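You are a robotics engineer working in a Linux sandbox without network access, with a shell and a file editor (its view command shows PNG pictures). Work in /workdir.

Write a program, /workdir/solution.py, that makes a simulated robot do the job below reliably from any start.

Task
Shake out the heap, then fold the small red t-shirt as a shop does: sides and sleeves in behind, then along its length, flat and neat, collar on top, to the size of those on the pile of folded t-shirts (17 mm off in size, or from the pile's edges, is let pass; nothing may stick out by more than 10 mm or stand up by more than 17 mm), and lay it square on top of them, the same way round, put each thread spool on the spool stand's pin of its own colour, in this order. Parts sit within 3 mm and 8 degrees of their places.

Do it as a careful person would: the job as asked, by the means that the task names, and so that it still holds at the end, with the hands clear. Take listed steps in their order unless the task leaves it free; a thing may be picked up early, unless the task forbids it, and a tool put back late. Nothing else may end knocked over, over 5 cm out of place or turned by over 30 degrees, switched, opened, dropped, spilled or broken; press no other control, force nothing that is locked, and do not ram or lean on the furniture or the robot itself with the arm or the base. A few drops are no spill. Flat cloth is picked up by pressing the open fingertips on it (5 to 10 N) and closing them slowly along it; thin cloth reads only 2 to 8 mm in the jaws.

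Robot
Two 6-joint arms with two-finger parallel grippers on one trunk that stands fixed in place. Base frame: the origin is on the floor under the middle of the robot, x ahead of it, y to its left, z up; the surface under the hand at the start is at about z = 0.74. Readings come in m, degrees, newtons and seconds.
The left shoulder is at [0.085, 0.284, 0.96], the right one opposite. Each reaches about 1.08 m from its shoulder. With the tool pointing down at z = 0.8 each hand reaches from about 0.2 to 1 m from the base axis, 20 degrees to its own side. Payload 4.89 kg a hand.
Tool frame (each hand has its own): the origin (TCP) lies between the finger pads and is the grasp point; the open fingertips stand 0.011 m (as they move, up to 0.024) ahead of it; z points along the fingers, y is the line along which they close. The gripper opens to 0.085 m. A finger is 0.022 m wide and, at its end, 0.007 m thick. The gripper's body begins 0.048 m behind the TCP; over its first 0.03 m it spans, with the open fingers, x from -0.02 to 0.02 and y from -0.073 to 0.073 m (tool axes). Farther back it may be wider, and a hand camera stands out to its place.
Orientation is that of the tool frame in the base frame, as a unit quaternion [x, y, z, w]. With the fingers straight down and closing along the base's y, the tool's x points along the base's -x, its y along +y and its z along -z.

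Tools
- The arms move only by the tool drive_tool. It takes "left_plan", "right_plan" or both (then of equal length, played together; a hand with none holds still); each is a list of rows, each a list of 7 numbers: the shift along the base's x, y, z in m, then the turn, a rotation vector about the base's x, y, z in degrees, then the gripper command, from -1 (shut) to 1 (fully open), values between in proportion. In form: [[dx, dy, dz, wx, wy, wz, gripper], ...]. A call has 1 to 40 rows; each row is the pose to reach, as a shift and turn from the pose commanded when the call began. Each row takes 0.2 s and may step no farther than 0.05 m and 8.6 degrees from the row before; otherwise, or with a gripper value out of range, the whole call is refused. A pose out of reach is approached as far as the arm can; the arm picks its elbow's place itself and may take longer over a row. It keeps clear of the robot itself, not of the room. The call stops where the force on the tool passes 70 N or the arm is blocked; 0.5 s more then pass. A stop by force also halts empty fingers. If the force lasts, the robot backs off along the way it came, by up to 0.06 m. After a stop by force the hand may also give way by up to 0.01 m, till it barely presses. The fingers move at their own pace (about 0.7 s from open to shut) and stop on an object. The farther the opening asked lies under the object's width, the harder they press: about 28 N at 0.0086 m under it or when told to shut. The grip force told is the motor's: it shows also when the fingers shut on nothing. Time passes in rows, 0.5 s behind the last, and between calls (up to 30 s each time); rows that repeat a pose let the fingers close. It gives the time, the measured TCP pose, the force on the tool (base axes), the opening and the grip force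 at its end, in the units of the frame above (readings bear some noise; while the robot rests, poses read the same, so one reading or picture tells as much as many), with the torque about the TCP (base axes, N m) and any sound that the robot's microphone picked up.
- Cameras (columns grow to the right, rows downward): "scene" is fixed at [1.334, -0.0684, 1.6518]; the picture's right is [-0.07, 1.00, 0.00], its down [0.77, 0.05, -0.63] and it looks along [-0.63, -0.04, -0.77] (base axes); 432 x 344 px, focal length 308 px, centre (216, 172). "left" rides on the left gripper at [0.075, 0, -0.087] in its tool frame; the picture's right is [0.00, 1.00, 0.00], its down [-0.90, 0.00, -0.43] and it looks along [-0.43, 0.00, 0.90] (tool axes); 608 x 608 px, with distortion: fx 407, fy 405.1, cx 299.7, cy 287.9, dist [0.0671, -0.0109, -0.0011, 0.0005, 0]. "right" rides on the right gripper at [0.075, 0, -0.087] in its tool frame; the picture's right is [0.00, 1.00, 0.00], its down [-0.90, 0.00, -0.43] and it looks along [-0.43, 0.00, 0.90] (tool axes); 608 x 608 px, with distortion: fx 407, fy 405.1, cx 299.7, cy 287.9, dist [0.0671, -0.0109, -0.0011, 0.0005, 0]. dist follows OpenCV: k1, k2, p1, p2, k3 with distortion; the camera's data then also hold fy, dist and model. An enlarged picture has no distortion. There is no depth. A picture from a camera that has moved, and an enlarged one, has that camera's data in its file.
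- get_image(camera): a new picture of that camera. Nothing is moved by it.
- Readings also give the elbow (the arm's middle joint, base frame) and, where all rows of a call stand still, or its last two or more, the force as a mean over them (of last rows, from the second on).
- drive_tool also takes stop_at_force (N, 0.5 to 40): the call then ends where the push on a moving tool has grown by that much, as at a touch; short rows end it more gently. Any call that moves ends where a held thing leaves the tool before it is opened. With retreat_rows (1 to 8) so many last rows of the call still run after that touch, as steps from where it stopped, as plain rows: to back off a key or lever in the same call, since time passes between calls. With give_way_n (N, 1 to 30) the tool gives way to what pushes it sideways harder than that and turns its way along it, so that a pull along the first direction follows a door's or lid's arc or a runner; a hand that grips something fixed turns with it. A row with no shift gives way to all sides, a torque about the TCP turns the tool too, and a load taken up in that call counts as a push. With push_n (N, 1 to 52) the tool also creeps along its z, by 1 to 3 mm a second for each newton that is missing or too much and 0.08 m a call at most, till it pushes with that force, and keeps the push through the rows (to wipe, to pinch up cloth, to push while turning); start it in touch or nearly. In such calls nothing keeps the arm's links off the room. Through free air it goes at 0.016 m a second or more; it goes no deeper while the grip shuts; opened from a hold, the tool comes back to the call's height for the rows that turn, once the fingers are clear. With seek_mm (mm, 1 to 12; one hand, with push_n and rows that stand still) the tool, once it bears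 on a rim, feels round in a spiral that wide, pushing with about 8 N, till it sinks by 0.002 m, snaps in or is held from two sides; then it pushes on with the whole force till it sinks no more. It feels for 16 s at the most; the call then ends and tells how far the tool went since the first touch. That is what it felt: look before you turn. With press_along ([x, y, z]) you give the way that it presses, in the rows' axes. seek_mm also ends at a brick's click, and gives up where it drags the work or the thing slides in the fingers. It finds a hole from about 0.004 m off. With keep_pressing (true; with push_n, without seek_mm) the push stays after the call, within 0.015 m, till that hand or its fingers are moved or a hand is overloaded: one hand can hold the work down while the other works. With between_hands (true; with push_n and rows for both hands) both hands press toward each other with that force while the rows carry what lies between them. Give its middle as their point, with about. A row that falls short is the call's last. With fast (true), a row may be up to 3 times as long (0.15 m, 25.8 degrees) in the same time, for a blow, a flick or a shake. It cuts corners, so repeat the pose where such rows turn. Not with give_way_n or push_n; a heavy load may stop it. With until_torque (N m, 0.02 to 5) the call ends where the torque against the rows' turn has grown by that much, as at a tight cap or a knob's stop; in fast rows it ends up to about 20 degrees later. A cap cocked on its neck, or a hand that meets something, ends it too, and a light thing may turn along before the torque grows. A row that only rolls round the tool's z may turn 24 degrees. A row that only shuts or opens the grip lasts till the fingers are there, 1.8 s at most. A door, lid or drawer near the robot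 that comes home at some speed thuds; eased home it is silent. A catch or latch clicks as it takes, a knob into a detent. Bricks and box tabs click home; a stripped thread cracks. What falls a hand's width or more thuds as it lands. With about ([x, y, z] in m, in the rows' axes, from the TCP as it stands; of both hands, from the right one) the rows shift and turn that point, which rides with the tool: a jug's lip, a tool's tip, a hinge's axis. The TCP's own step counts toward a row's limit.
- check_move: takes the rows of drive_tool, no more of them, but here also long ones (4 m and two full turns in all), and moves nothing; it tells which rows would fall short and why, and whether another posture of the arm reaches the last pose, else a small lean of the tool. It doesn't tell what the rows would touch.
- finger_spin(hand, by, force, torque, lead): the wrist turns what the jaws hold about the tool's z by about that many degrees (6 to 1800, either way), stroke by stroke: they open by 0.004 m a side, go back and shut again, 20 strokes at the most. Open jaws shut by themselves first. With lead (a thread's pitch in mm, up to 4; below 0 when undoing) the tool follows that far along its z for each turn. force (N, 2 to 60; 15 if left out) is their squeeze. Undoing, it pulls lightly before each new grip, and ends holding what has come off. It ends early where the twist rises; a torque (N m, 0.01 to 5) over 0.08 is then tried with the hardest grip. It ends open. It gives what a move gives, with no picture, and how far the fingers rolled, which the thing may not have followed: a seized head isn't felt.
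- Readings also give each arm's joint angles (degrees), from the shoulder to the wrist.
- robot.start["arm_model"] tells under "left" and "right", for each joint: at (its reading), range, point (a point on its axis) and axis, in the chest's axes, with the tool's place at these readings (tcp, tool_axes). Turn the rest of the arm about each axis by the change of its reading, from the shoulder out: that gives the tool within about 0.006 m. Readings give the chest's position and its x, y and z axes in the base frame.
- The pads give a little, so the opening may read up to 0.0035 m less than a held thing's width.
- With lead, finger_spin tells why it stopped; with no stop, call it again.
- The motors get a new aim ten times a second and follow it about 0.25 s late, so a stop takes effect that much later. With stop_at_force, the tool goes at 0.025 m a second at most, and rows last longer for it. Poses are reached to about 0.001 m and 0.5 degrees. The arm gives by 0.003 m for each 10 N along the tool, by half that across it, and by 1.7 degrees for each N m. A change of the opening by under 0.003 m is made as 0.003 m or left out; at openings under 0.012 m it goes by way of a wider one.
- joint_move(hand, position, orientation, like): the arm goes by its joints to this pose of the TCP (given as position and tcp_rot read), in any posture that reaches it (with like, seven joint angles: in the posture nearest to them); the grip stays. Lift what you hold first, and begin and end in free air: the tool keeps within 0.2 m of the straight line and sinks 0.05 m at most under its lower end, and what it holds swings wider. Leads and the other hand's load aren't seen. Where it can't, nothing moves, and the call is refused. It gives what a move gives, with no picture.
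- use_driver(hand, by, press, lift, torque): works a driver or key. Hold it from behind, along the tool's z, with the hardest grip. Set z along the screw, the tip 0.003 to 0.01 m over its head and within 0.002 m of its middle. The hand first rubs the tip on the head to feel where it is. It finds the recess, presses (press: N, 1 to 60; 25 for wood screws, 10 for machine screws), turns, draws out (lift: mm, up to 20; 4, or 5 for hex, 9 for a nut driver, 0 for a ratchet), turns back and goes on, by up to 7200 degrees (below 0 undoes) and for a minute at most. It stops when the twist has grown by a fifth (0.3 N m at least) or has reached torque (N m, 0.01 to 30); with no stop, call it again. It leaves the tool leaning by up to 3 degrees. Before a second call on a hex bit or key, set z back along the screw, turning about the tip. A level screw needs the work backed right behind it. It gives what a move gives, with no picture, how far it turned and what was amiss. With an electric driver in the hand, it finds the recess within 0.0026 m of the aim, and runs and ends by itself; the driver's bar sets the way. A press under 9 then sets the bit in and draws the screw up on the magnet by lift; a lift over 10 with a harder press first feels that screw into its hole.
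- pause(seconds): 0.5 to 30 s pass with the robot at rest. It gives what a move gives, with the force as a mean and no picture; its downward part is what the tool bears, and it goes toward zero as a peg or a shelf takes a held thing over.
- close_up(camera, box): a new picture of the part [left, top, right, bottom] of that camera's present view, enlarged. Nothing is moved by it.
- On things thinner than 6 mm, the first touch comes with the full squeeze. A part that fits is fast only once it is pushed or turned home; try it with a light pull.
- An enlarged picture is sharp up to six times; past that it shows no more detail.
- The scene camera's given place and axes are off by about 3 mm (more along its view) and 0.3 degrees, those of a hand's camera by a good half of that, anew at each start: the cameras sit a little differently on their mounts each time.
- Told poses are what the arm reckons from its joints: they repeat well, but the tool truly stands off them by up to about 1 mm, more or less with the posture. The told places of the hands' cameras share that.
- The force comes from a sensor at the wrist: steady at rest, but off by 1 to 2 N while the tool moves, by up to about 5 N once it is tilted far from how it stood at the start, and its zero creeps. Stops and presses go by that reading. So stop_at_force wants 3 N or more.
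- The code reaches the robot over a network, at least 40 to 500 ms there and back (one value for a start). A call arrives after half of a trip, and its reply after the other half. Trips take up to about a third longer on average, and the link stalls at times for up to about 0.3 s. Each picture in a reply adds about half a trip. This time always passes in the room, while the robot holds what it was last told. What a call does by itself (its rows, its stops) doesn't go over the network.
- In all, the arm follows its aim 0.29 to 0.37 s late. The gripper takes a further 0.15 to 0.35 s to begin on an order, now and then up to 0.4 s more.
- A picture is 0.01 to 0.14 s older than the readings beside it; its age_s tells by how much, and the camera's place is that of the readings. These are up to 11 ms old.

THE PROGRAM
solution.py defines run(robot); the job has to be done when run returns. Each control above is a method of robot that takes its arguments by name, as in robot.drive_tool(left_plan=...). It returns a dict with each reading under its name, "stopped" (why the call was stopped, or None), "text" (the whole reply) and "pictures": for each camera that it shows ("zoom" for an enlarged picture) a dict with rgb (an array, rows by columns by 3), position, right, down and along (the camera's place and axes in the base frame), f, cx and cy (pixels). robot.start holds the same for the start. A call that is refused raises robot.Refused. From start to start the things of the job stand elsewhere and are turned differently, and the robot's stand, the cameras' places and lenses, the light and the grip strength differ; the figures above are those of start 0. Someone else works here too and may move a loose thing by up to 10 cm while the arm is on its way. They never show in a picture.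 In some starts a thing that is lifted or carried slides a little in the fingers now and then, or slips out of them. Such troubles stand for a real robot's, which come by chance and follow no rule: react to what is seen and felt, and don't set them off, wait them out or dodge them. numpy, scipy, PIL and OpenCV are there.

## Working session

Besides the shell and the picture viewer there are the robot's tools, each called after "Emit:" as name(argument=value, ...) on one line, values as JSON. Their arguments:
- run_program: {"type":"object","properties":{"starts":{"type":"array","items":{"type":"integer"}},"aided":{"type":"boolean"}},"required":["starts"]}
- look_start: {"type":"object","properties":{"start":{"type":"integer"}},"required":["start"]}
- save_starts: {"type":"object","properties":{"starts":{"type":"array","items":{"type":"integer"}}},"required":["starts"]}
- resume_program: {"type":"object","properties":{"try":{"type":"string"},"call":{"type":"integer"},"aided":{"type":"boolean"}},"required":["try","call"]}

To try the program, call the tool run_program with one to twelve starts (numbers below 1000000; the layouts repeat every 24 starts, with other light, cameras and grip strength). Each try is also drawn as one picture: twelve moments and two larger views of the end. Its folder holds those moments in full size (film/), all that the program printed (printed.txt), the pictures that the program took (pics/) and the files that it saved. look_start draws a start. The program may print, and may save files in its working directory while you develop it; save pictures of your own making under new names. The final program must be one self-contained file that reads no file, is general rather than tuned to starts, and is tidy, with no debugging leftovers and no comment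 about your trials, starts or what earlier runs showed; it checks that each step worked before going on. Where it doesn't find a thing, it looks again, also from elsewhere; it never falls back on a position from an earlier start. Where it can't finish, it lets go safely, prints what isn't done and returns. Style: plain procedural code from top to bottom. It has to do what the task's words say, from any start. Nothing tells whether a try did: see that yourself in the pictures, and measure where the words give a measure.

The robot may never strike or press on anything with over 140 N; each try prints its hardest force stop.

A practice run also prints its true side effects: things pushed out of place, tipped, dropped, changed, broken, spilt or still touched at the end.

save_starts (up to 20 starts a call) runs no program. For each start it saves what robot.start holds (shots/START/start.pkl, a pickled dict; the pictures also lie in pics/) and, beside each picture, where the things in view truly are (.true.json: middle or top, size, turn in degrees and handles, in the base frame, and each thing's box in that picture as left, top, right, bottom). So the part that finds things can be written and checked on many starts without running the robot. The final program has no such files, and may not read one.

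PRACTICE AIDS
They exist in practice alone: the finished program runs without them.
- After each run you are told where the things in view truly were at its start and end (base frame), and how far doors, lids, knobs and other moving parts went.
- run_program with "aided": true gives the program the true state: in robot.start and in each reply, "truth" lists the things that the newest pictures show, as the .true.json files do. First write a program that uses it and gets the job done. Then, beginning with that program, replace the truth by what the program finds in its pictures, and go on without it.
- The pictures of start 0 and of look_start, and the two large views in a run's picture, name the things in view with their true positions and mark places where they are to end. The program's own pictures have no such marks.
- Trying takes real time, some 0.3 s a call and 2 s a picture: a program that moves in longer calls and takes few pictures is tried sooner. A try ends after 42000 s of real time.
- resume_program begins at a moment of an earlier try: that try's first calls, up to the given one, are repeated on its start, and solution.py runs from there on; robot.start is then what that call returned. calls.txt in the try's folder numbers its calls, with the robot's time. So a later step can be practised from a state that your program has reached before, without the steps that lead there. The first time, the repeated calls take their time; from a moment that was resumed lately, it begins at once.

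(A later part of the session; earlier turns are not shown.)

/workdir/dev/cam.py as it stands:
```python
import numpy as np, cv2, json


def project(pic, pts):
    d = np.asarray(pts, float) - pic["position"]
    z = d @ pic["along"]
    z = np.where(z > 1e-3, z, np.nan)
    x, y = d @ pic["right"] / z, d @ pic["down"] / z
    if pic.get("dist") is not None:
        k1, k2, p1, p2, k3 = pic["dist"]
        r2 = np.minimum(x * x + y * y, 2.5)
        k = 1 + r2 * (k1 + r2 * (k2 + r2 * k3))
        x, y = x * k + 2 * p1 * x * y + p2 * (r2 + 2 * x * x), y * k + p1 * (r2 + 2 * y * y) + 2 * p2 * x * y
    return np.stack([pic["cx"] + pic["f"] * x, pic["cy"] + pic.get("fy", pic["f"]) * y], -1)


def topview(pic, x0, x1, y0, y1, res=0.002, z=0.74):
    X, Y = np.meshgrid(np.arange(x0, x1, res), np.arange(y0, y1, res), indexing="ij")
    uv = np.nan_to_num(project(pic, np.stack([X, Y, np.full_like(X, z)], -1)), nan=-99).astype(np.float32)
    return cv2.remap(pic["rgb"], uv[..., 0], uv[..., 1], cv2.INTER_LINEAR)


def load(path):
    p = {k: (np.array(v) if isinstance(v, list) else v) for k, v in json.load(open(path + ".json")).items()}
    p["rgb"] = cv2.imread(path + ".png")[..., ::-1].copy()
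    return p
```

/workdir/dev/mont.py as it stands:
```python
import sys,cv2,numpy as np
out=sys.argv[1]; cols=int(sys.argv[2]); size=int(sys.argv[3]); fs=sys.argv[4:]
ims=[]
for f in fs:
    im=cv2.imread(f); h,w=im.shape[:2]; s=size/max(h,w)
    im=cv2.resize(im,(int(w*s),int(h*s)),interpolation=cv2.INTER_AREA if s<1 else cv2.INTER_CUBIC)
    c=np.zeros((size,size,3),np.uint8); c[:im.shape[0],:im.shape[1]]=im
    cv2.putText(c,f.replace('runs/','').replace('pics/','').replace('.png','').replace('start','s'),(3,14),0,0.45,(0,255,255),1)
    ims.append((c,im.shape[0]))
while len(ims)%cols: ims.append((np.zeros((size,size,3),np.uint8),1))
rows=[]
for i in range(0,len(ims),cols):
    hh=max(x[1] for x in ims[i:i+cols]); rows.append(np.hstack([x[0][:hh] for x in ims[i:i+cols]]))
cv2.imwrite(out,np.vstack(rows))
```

View /workdir/view/m.png

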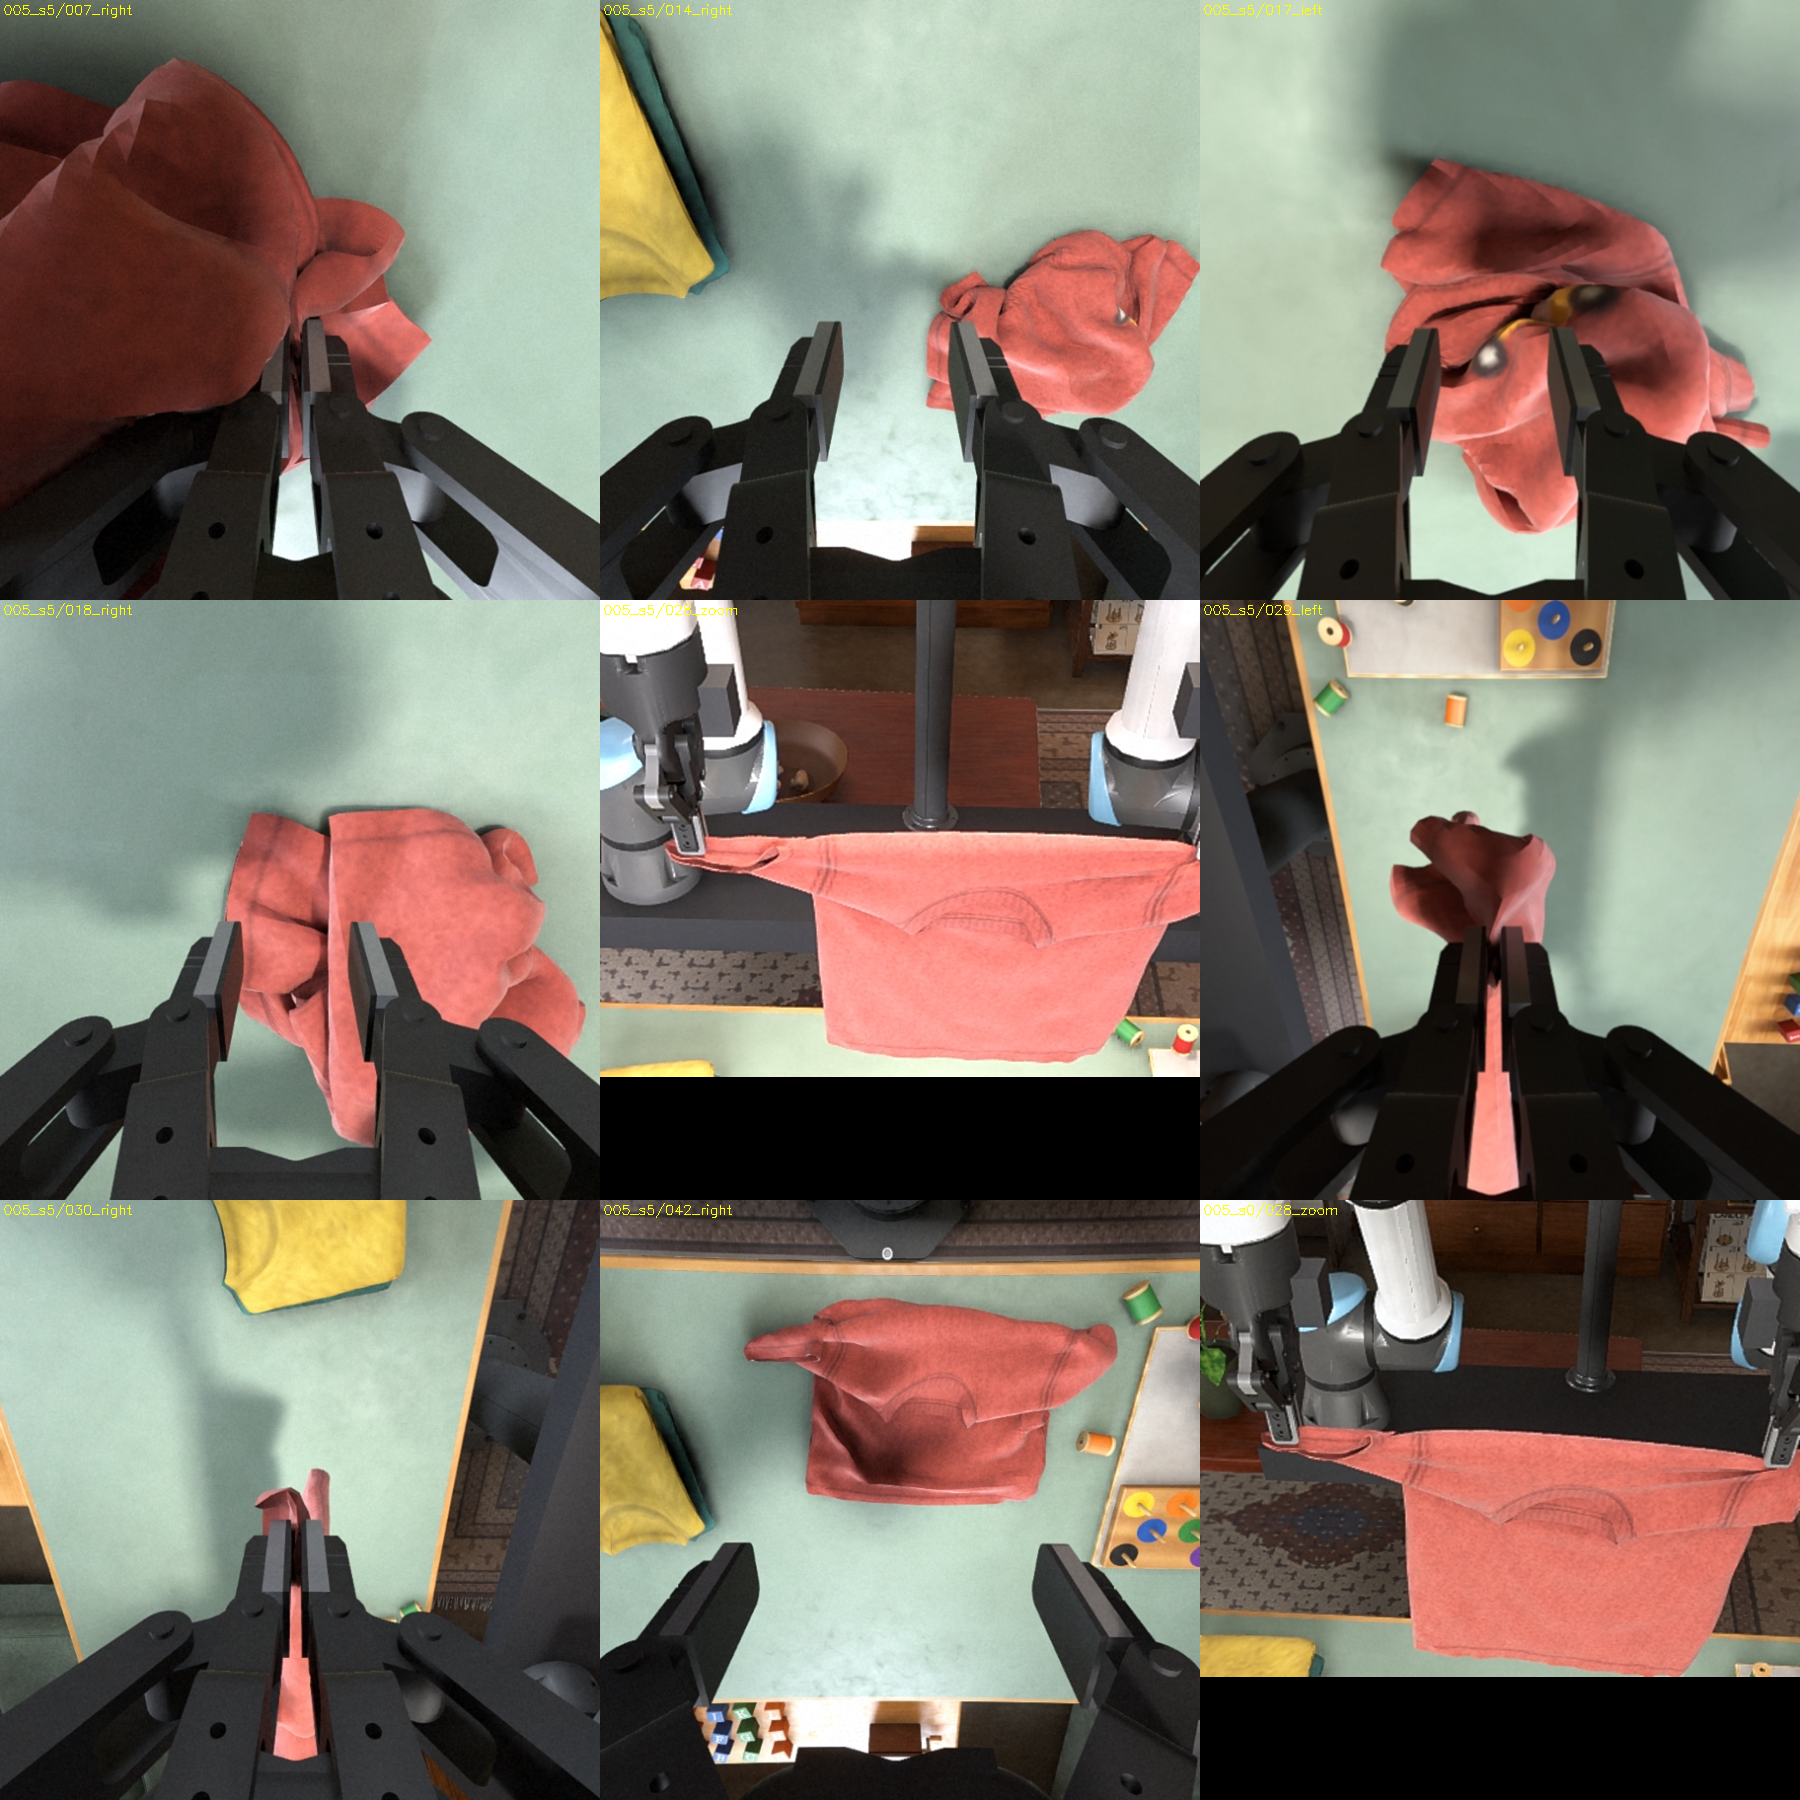

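```bash
cd /workdir; A=runs/005_start0/pics; B=runs/005_start13/pics; python3 dev/mont.py view/m.png 3 600 $A/002_right.png $A/014_right.png $A/018_right.png $B/002_right.png $B/014_right.png $B/018_right.png; grep -E "TRUTH|^t=" runs/005_start0/printed.txt | head -16 | cut -c1-200;  grep -E "TRUTH|^t=" runs/005_start13/printed.txt | head -16 | cut -c1-200
```

```text
t=3.4 real=2.6 ('r', [0.9471, -0.3126, 0.9002], 0.0348, [-0.6, -0.3, 1.3]) ('l', [0.6798, 0.2649, 1.0008], 0.0356, [0.0, 0.3, 0.3]) []
t=5.3 real=13.9 ('r', [0.9657, -0.3129, 0.7764], 0.0348, [-1.0, 0.0, 0.7]) []
t=6.5 real=23.1 ('r', [0.9658, -0.3133, 0.7689], 0.0356, [0.3, -1.2, 11.6]) []
t=10.3 real=83.9 ('r', [0.9664, -0.3148, 0.7693], 0.0036, [-0.7, -3.8, 19.7]) []
t=11.7 real=26.6 ('r', [0.9645, -0.3027, 0.7774], 0.0036, [-0.6, 0.3, 0.7]) []
t=14.7 real=57.1 ('r', [0.7803, 0.0655, 0.7755], 0.0036, [-0.6, 0.1, 0.1]) []
TRUTH [[0.775, -0.122, 0.742], [0.827, -0.071, 0.741], [0.906, -0.141, 0.743], [0.779, 0.077, 0.741]] neck [0.912, -0.047, 0.746] open 0.25 top 0.814 corners [[0.728, 0.065, 0.753], [0.78, -0.133, 0.7
t=17.1 real=37.4 ('r', [0.7804, 0.0659, 0.7683], 0.0351, [-0.7, 0.4, 3.0]) []
t=19.7 real=29.3 ('r', [0.7301, -0.1853, 1.0005], 0.0356, [-0.7, -0.6, 0.1]) []
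TRUTH [[0.776, -0.122, 0.742], [0.827, -0.071, 0.741], [0.906, -0.143, 0.741], [0.77, 0.055, 0.741]] neck [0.915, -0.047, 0.746] open 0.26 top 0.811 corners [[0.765, -0.118, 0.742], [0.918, -0.148, 0.
t=23.5 real=2.4 ('l', [0.7793, 0.0394, 0.8604], 0.0356, [-0.1, 0.0, 0.0]) ('r', [0.8955, -0.1273, 0.8603], 0.0356, [-0.4, -0.6, 0.3]) []
t=25.5 real=10.7 ('l', [0.7793, 0.0395, 0.7745], 0.0356, [0.0, -0.2, -0.4]) ('r', [0.8958, -0.128, 0.7749], 0.0356, [-0.4, 0.0, 0.5]) []
t=26.8 real=18.9 ('l', [0.7802, 0.0394, 0.7675], 0.0359, [-1.1, 1.3, 10.8]) ('r', [0.896, -0.1279, 0.7662], 0.0359, [-1.4, -1.2, 8.0]) []
t=30.6 real=85.2 ('l', [0.7806, 0.0395, 0.768], 0.0036, [-1.1, -0.3, 19.4]) ('r', [0.8953, -0.1276, 0.7674], 0.0036, [-2.0, -0.3, 6.2]) []
t=33.9 real=44.4 ('l', [0.728, 0.1054, 1.2424], 0.0036, [-0.1, -2.3, -0.7]) ('r', [0.7299, -0.2746, 1.2501], 0.0036, [-0.2, 1.6, 0.1]) []
TRUTH [[0.706, 0.099, 0.936], [0.706, -0.202, 0.949], [0.73, -0.292, 1.228], [0.699, 0.148, 1.176]] neck [0.73, -0.053, 1.131] open 0.17 top 1.238 corners [[0.687, 0.142, 1.182], [0.732, -0.297, 1.233
t=3.5 real=2.7 ('r', [0.8781, -0.2007, 0.9002], 0.0347, [0.2, -0.2, 0.6]) ('l', [0.6301, 0.3642, 0.9996], 0.0351, [-0.8, 0.0, 0.2]) []
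t=5.8 real=13.4 ('r', [0.8987, -0.2006, 0.775], 0.0347, [-0.4, 0.0, 0.8]) []
t=7.2 real=25.2 ('r', [0.8992, -0.2006, 0.768], 0.0359, [-1.4, -0.9, 11.4]) []
t=10.8 real=81.5 ('r', [0.9004, -0.2014, 0.7683], 0.0039, [1.4, -3.7, 20.4]) []
t=12.6 real=30.4 ('r', [0.8976, -0.1897, 0.7759], 0.0035, [0.4, -0.6, -0.2]) []
t=15.9 real=56.8 ('r', [0.7784, 0.1631, 0.7757], 0.0035, [0.9, -0.3, 0.4]) []
TRUTH [[0.759, -0.02, 0.742], [0.822, 0.018, 0.741], [0.899, -0.04, 0.742], [0.774, 0.176, 0.741]] neck [0.909, 0.053, 0.746] open 0.25 top 0.815 corners [[0.758, 0.2, 0.749], [0.769, -0.04, 0.744], [
t=18.8 real=44.2 ('r', [0.7785, 0.1641, 0.7682], 0.0343, [0.1, 0.6, 1.0]) []
t=21.7 real=28.7 ('r', [0.6802, -0.0857, 1.0006], 0.0347, [0.2, 0.2, 0.2]) []
TRUTH [[0.759, -0.02, 0.742], [0.824, 0.016, 0.742], [0.9, -0.041, 0.741], [0.765, 0.164, 0.741]] neck [0.911, 0.052, 0.746] open 0.26 top 0.812 corners [[0.749, 0.195, 0.745], [0.768, -0.04, 0.744], 
t=26.7 real=3.0 ('l', [0.7739, 0.1486, 0.86], 0.0351, [-0.5, -0.4, -0.6]) ('r', [0.8896, -0.0268, 0.8606], 0.0347, [0.1, -0.1, -0.4]) []
t=29.5 real=9.7 ('l', [0.7743, 0.1484, 0.7748], 0.0351, [0.0, 0.0, 0.6]) ('r', [0.8899, -0.0324, 0.7776], 0.0347, [0.5, 0.0, 0.0]) []
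t=30.9 real=22.0 ('l', [0.7746, 0.1484, 0.7667], 0.0359, [-1.4, 0.5, 11.2]) ('r', [0.8896, -0.0319, 0.7671], 0.0347, [0.3, -0.3, 4.9]) []
t=34.6 real=74.7 ('l', [0.7747, 0.1483, 0.768], 0.0047, [0.1, -0.7, 9.7]) ('r', [0.8898, -0.032, 0.7683], 0.0027, [-0.9, 0.2, 4.7]) []
t=38.4 real=56.4 ('l', [0.6801, 0.2053, 1.2496], 0.0043, [0.2, -1.4, -0.5]) ('r', [0.6803, -0.1752, 1.2504], 0.0027, [-0.1, 0.8, -0.1]) []
TRUTH [[0.673, 0.225, 0.956], [0.667, -0.072, 0.922], [0.68, -0.189, 1.226], [0.67, 0.215, 1.217]] neck [0.689, 0.041, 1.129] open 0.16 top 1.24 corners [[0.644, 0.237, 1.221], [0.681, -0.193, 1.232],[ WARN:0@0.063] global loadsave.cpp:275 findDecoder imread_('runs/005_start13/pics/014_right.png'): can't open/read file: check file path/integrity
Traceback (most recent call last):
  File "/workdir/dev/mont.py", line 5, in <module>
    im=cv2.imread(f); h,w=im.shape[:2]; s=size/max(h,w)
                          ^^^^^^^^
AttributeError: 'NoneType' object has no attribute 'shape'
```

View /workdir/view/m.png

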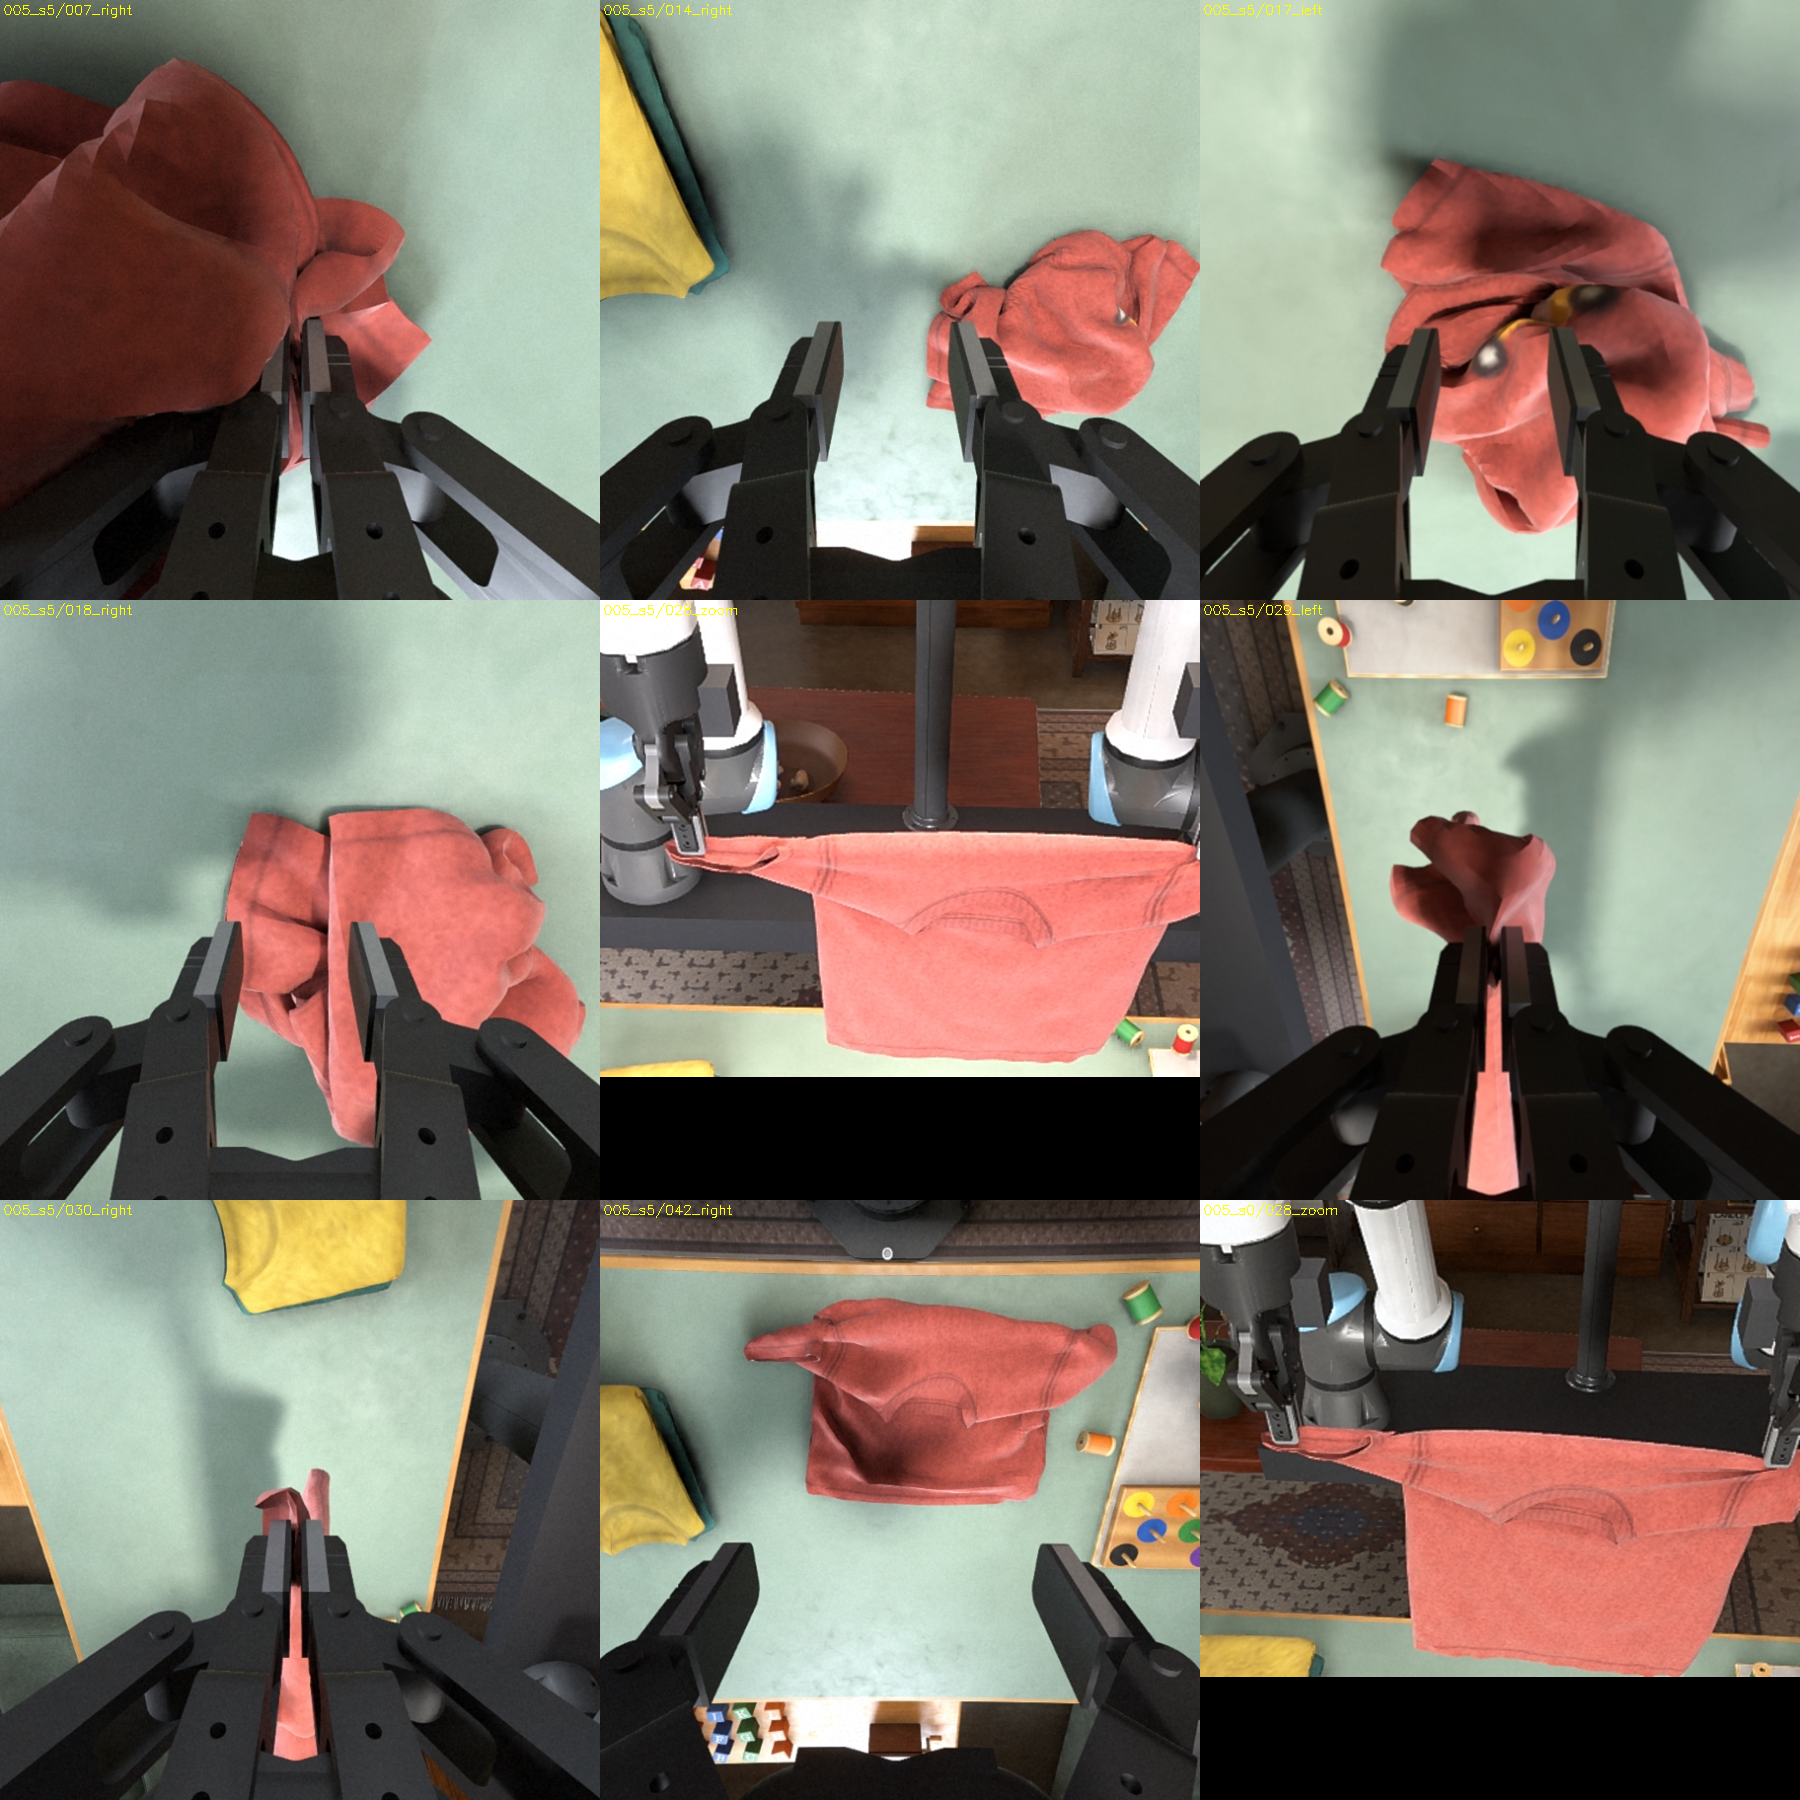

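```bash
cd /workdir; A=runs/005_start0/pics; B=runs/005_start13/pics; python3 dev/mont.py view/m.png 3 500 $(ls $A/*right.png | sed -n '2p;4p;5p') $(ls $B/*right.png | sed -n '2p;4p;5p')
```

```text
(no output)
```

View /workdir/view/m.png

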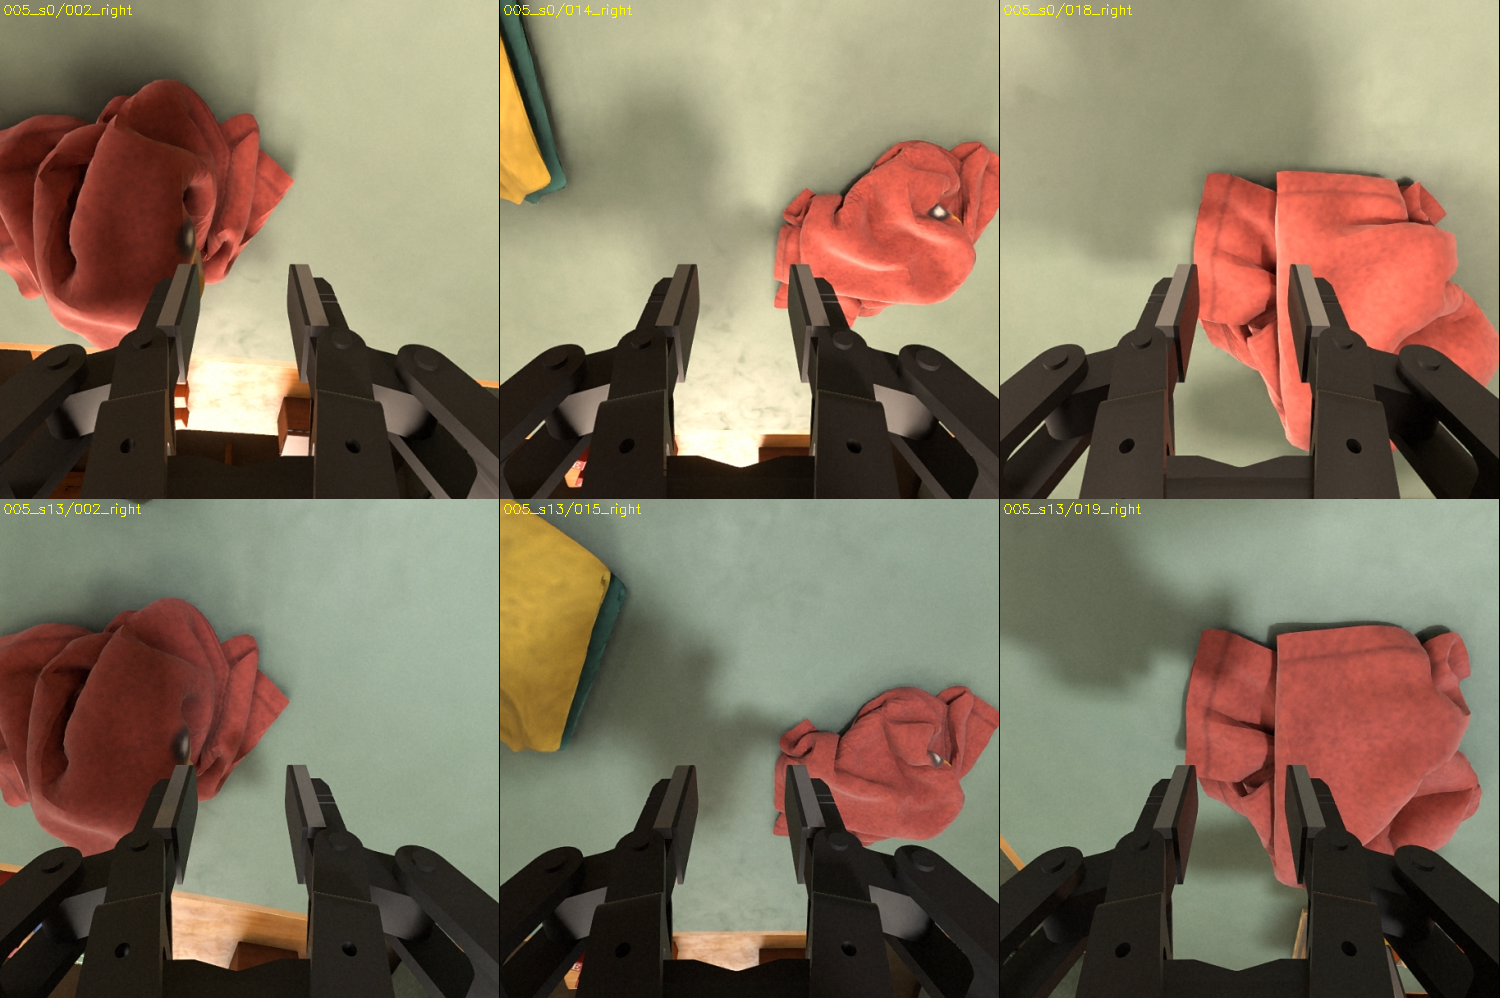

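```bash
cd /workdir; python3 - <<'E'
import json,pickle,numpy as np
for s in range(24):
    ts={}
    for c in ['scene','left','right']:
        for x in json.load(open(f'/workdir/shots/{s}/pics/000_{c}.true.json'))['things']:
            ts[(x['name'],tuple(x['centre']))]=x
    t=list(ts.values())
    b=[x for x in t if 'board' in x['name']][0]['centre']; near=b[0]-0.225; yc=b[1]-0.355
    sp=sorted([(x['centre'][1]-(0.02 if x['tilt'] else 0.013)-yc,x['centre'][0]-near) for x in t if 'thread' in x['name']])[:2]
    P=[]
    for x in t:
        if 'folded' in x['name']:
            a=np.radians(x['yaw']); R=np.array([[np.cos(a),-np.sin(a)],[np.sin(a),np.cos(a)]])
            for i in(-1,1):
                for j in (-1,1): P.append(R@[i*.0945,j*.1145]+x['centre'][:2]-np.array([near,yc]))
    P=np.array(P)
    o=''
    if len(P):
        k=np.argsort(-P[:,1]); n=P[P[:,0]<P[:,0].mean()]; f=P[P[:,0]>=P[:,0].mean()]
        o=(np.round(n[n[:,1].argmax()],3),np.round(f[f[:,1].argmax()],3))
    print(s,'near %.3f yc %.3f'%(near,yc),'spools(y,x)',np.round(sp,3).tolist(),'pile near/far corner',o)
E
```

```text
0 near 0.480 yc -0.065 spools(y,x) [[0.217, 0.19], [0.28, 0.102]] pile near/far corner 
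1 near 0.380 yc -0.165 spools(y,x) [[0.223, 0.241], [0.283, 0.069]] pile near/far corner (array([ 0.081, -0.251]), array([ 0.29 , -0.305]))
2 near 0.280 yc 0.035 spools(y,x) [[0.273, 0.031], [0.286, 0.197]] pile near/far corner 
3 near 0.530 yc -0.015 spools(y,x) [[0.213, 0.17], [0.252, 0.048]] pile near/far corner (array([ 0.127, -0.296]), array([ 0.354, -0.268]))
4 near 0.380 yc -0.115 spools(y,x) [[0.232, 0.143], [0.271, 0.068]] pile near/far corner (array([ 0.097, -0.275]), array([ 0.308, -0.315]))
5 near 0.280 yc 0.035 spools(y,x) [[0.213, 0.195], [0.225, 0.036]] pile near/far corner (array([ 0.127, -0.282]), array([ 0.355, -0.258]))
6 near 0.430 yc -0.115 spools(y,x) [[0.226, 0.228], [0.269, 0.113]] pile near/far corner 
7 near 0.280 yc -0.065 spools(y,x) [[0.213, 0.274], [0.215, 0.097]] pile near/far corner 
8 near 0.480 yc -0.065 spools(y,x) [[0.216, 0.202], [0.265, 0.061]] pile near/far corner (array([ 0.118, -0.229]), array([ 0.323, -0.3  ]))
9 near 0.330 yc -0.215 spools(y,x) [[0.216, 0.249], [0.291, 0.074]] pile near/far corner 
10 near 0.380 yc -0.015 spools(y,x) [[0.217, 0.137], [0.217, 0.05]] pile near/far corner (array([ 0.087, -0.258]), array([ 0.315, -0.238]))
11 near 0.480 yc -0.015 spools(y,x) [[0.221, 0.177], [0.286, 0.088]] pile near/far corner (array([ 0.074, -0.289]), array([ 0.288, -0.304]))
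12 near 0.430 yc -0.115 spools(y,x) [[0.218, 0.2], [0.223, 0.059]] pile near/far corner (array([ 0.107, -0.279]), array([ 0.321, -0.304]))
13 near 0.430 yc 0.035 spools(y,x) [[0.286, 0.088], [0.286, 0.197]] pile near/far corner (array([ 0.186, -0.208]), array([ 0.371, -0.325]))
14 near 0.380 yc -0.065 spools(y,x) [[0.22, 0.096], [0.229, 0.259]] pile near/far corner 
15 near 0.480 yc -0.065 spools(y,x) [[0.223, 0.241], [0.269, 0.046]] pile near/far corner (array([ 0.141, -0.27 ]), array([ 0.351, -0.36 ]))
16 near 0.480 yc -0.065 spools(y,x) [[0.222, 0.134], [0.287, 0.209]] pile near/far corner (array([ 0.096, -0.239]), array([ 0.302, -0.306]))
17 near 0.280 yc 0.035 spools(y,x) [[0.221, 0.278], [0.263, 0.047]] pile near/far corner (array([ 0.09 , -0.291]), array([ 0.319, -0.287]))
18 near 0.430 yc -0.115 spools(y,x) [[0.286, 0.088], [0.318, 0.197]] pile near/far corner 
19 near 0.430 yc -0.115 spools(y,x) [[0.228, 0.225], [0.268, 0.104]] pile near/far corner (array([ 0.086, -0.252]), array([ 0.3 , -0.26]))
20 near 0.230 yc -0.315 spools(y,x) [[0.231, 0.276], [0.29, 0.061]] pile near/far corner (array([ 0.04 , -0.287]), array([ 0.264, -0.243]))
21 near 0.430 yc -0.015 spools(y,x) [[0.223, 0.215], [0.226, 0.082]] pile near/far corner (array([ 0.052, -0.313]), array([ 0.276, -0.269]))
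22 near 0.430 yc -0.015 spools(y,x) [[0.273, 0.103], [0.303, 0.218]] pile near/far corner (array([ 0.048, -0.292]), array([ 0.276, -0.28 ]))
23 near 0.280 yc 0.035 spools(y,x) [[0.213, 0.152], [0.262, 0.082]] pile near/far corner (array([ 0.148, -0.248]), array([ 0.367, -0.315]))
```

```bash
cd /workdir; cat > dev/t2.py <<'E'
import sys; sys.path.insert(0,'dev')
from cam import *
import pickle
def lr(p): 
    p=p.astype(float)+6; return np.stack([np.log(p[...,0]/p[...,1]),np.log(p[...,1]/p[...,2]),p.max(-1)],-1)
for s in range(24):
    d=pickle.load(open(f'shots/{s}/start.pkl','rb'))
    t=json.load(open(f'shots/{s}/pics/000_scene.true.json'))['things']
    b=[x for x in t if 'board' in x['name']][0]['centre']; near=b[0]-0.225; yc=b[1]-0.355
    c=[x for x in t if 'red t-' in x['name']][0]['centre']
    out=f'{s:2d}'
    for cam in ('scene','right'):
        p=d['pictures'][cam]
        for nm,im in (('tab',topview(p,near+.05,near+.35,yc-.18,yc+.18,0.004)),('red',topview(p,c[0]-.04,c[0]+.04,c[1]-.06,c[1]+.0,0.003,0.78)),('yel',topview(p,near+.14,near+.22,yc-.42,yc-.36,0.003,0.78))):
            v=lr(im[im.max(-1)>45])
            if len(v)>50 and (cam=='scene' or nm=='tab'):
                q=np.percentile(v,[3,97],axis=0); out+=f' | {nm} {q[0,0]:.2f}..{q[1,0]:.2f} {q[0,1]:.2f}..{q[1,1]:.2f} {q[0,2]:.0f}..{q[1,2]:.0f}'
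    print(out)
E
python3 dev/t2.py
```

```text
 0 | tab -0.12..-0.09 0.10..0.15 133..213 | red 0.37..0.74 0.06..0.14 130..252 | yel 0.18..0.20 0.75..0.84 195..222 | tab -0.01..0.08 0.17..0.23 87..204
 1 | tab -0.14..-0.11 0.08..0.11 190..219 | red 0.46..0.82 0.05..0.16 112..200 | yel 0.16..0.23 0.70..0.88 145..210 | tab -0.11..-0.08 0.12..0.14 193..210
 2 | tab -0.01..0.02 0.15..0.20 111..179 | red 0.66..0.86 0.11..0.20 149..185 | yel 0.29..0.36 0.77..0.89 148..193 | tab -0.03..0.00 0.15..0.20 107..182
 3 | tab -0.09..-0.06 0.10..0.18 108..185 | red 0.12..0.82 0.05..0.88 69..181 | yel 0.21..0.27 0.56..0.86 132..201 | tab -0.10..-0.04 0.08..0.16 99..180
 4 | tab -0.07..-0.05 0.13..0.16 123..190 | red 0.16..0.83 0.09..0.93 84..196 | yel 0.22..0.28 0.66..0.80 135..161 | tab -0.08..-0.04 0.11..0.14 123..192
 5 | tab -0.07..-0.04 0.11..0.14 210..249 | red 0.40..0.77 0.02..0.15 146..261 | yel 0.17..0.22 0.60..0.82 223..261 | tab -0.13..-0.10 0.07..0.11 203..250
 6 | tab -0.11..-0.08 0.10..0.19 106..192 | red 0.48..0.88 0.09..0.21 84..201 | yel 0.19..0.22 0.73..0.83 158..194 | tab -0.09..-0.04 0.10..0.18 117..213
 7 | tab -0.15..-0.13 0.08..0.11 157..188 | red 0.44..0.70 0.03..0.11 106..161 | yel 0.18..0.21 0.70..0.83 110..144 | tab -0.10..-0.07 0.12..0.15 151..190
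 8 | tab -0.08..-0.06 0.11..0.19 112..208 | red 0.47..0.78 0.09..0.19 125..218 | yel 0.21..0.23 0.72..0.82 198..226 | tab -0.08..-0.02 0.12..0.19 103..215
 9 | tab -0.12..-0.09 0.10..0.13 126..188 | red 0.40..0.75 0.02..0.13 92..160 | yel 0.17..0.20 0.76..0.87 168..188 | tab -0.09..-0.05 0.12..0.15 111..180
10 | tab -0.04..-0.02 0.14..0.18 109..184 | red 0.58..0.88 0.08..0.19 100..176 | yel 0.27..0.33 0.76..0.91 141..184 | tab -0.07..-0.02 0.12..0.16 95..167
11 | tab -0.06..-0.03 0.16..0.28 117..216 | red 0.53..0.82 0.16..0.27 136..214 | yel 0.23..0.27 0.82..0.99 186..236 | tab -0.09..0.00 0.14..0.23 99..225
12 | tab -0.14..-0.11 0.12..0.16 119..214 | red 0.43..0.76 0.05..0.15 112..200 | yel 0.19..0.22 0.75..0.86 141..174 | tab -0.07..-0.04 0.13..0.17 115..212
13 | tab -0.12..-0.10 0.11..0.17 132..186 | red 0.54..0.79 0.09..0.21 110..183 | yel 0.20..0.28 0.64..0.94 133..190 | tab -0.11..-0.07 0.10..0.16 123..172
14 | tab -0.08..-0.02 0.11..0.25 105..187 | red 0.57..0.93 0.09..0.28 101..191 | yel 0.22..0.25 0.73..0.88 169..216 | tab -0.06..0.03 0.13..0.28 110..200
15 | tab -0.08..-0.02 0.16..0.28 93..174 | red 0.61..0.94 0.15..0.31 73..161 | yel 0.23..0.26 0.87..1.00 168..189 | tab -0.14..-0.07 0.09..0.19 113..210
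16 | tab -0.10..-0.07 0.10..0.14 149..173 | red 0.17..0.81 0.05..1.49 63..168 | yel 0.21..0.27 0.60..0.84 116..143 | tab -0.10..-0.07 0.12..0.16 164..193
17 | tab -0.04..-0.01 0.14..0.18 154..222 | red 0.53..0.88 0.09..0.19 119..238 | yel 0.25..0.30 0.83..0.95 178..240 | tab -0.05..-0.02 0.13..0.16 132..208
18 | tab -0.02..0.00 0.15..0.21 98..176 | red 0.55..0.83 0.08..0.17 149..204 | yel 0.26..0.29 0.75..0.84 196..214 | tab -0.07..-0.03 0.11..0.16 87..170
19 | tab -0.04..-0.01 0.15..0.26 91..169 | red 0.49..0.89 0.13..0.25 116..199 | yel 0.26..0.34 0.81..1.02 131..177 | tab -0.08..-0.01 0.15..0.24 91..171
20 | tab -0.14..-0.07 0.13..0.18 152..225 | red 0.40..0.70 0.04..0.16 164..246 | yel 0.17..0.20 0.70..0.79 222..245 | tab -0.09..-0.03 0.11..0.18 152..229
21 | tab -0.11..-0.07 0.17..0.27 124..206 | red 0.54..0.84 0.15..0.29 105..208 | yel 0.22..0.28 0.89..1.12 154..194 | tab -0.09..-0.03 0.15..0.24 117..207
22 | tab -0.08..-0.05 0.15..0.22 132..203 | red 0.56..0.82 0.15..0.24 127..192 | yel 0.23..0.31 0.83..1.03 155..208 | tab -0.10..-0.05 0.14..0.21 128..217
23 | tab -0.05..-0.02 0.12..0.18 135..205 | red 0.48..0.86 0.09..0.20 131..231 | yel 0.25..0.31 0.78..0.88 168..215 | tab -0.04..-0.01 0.13..0.19 135..220
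```

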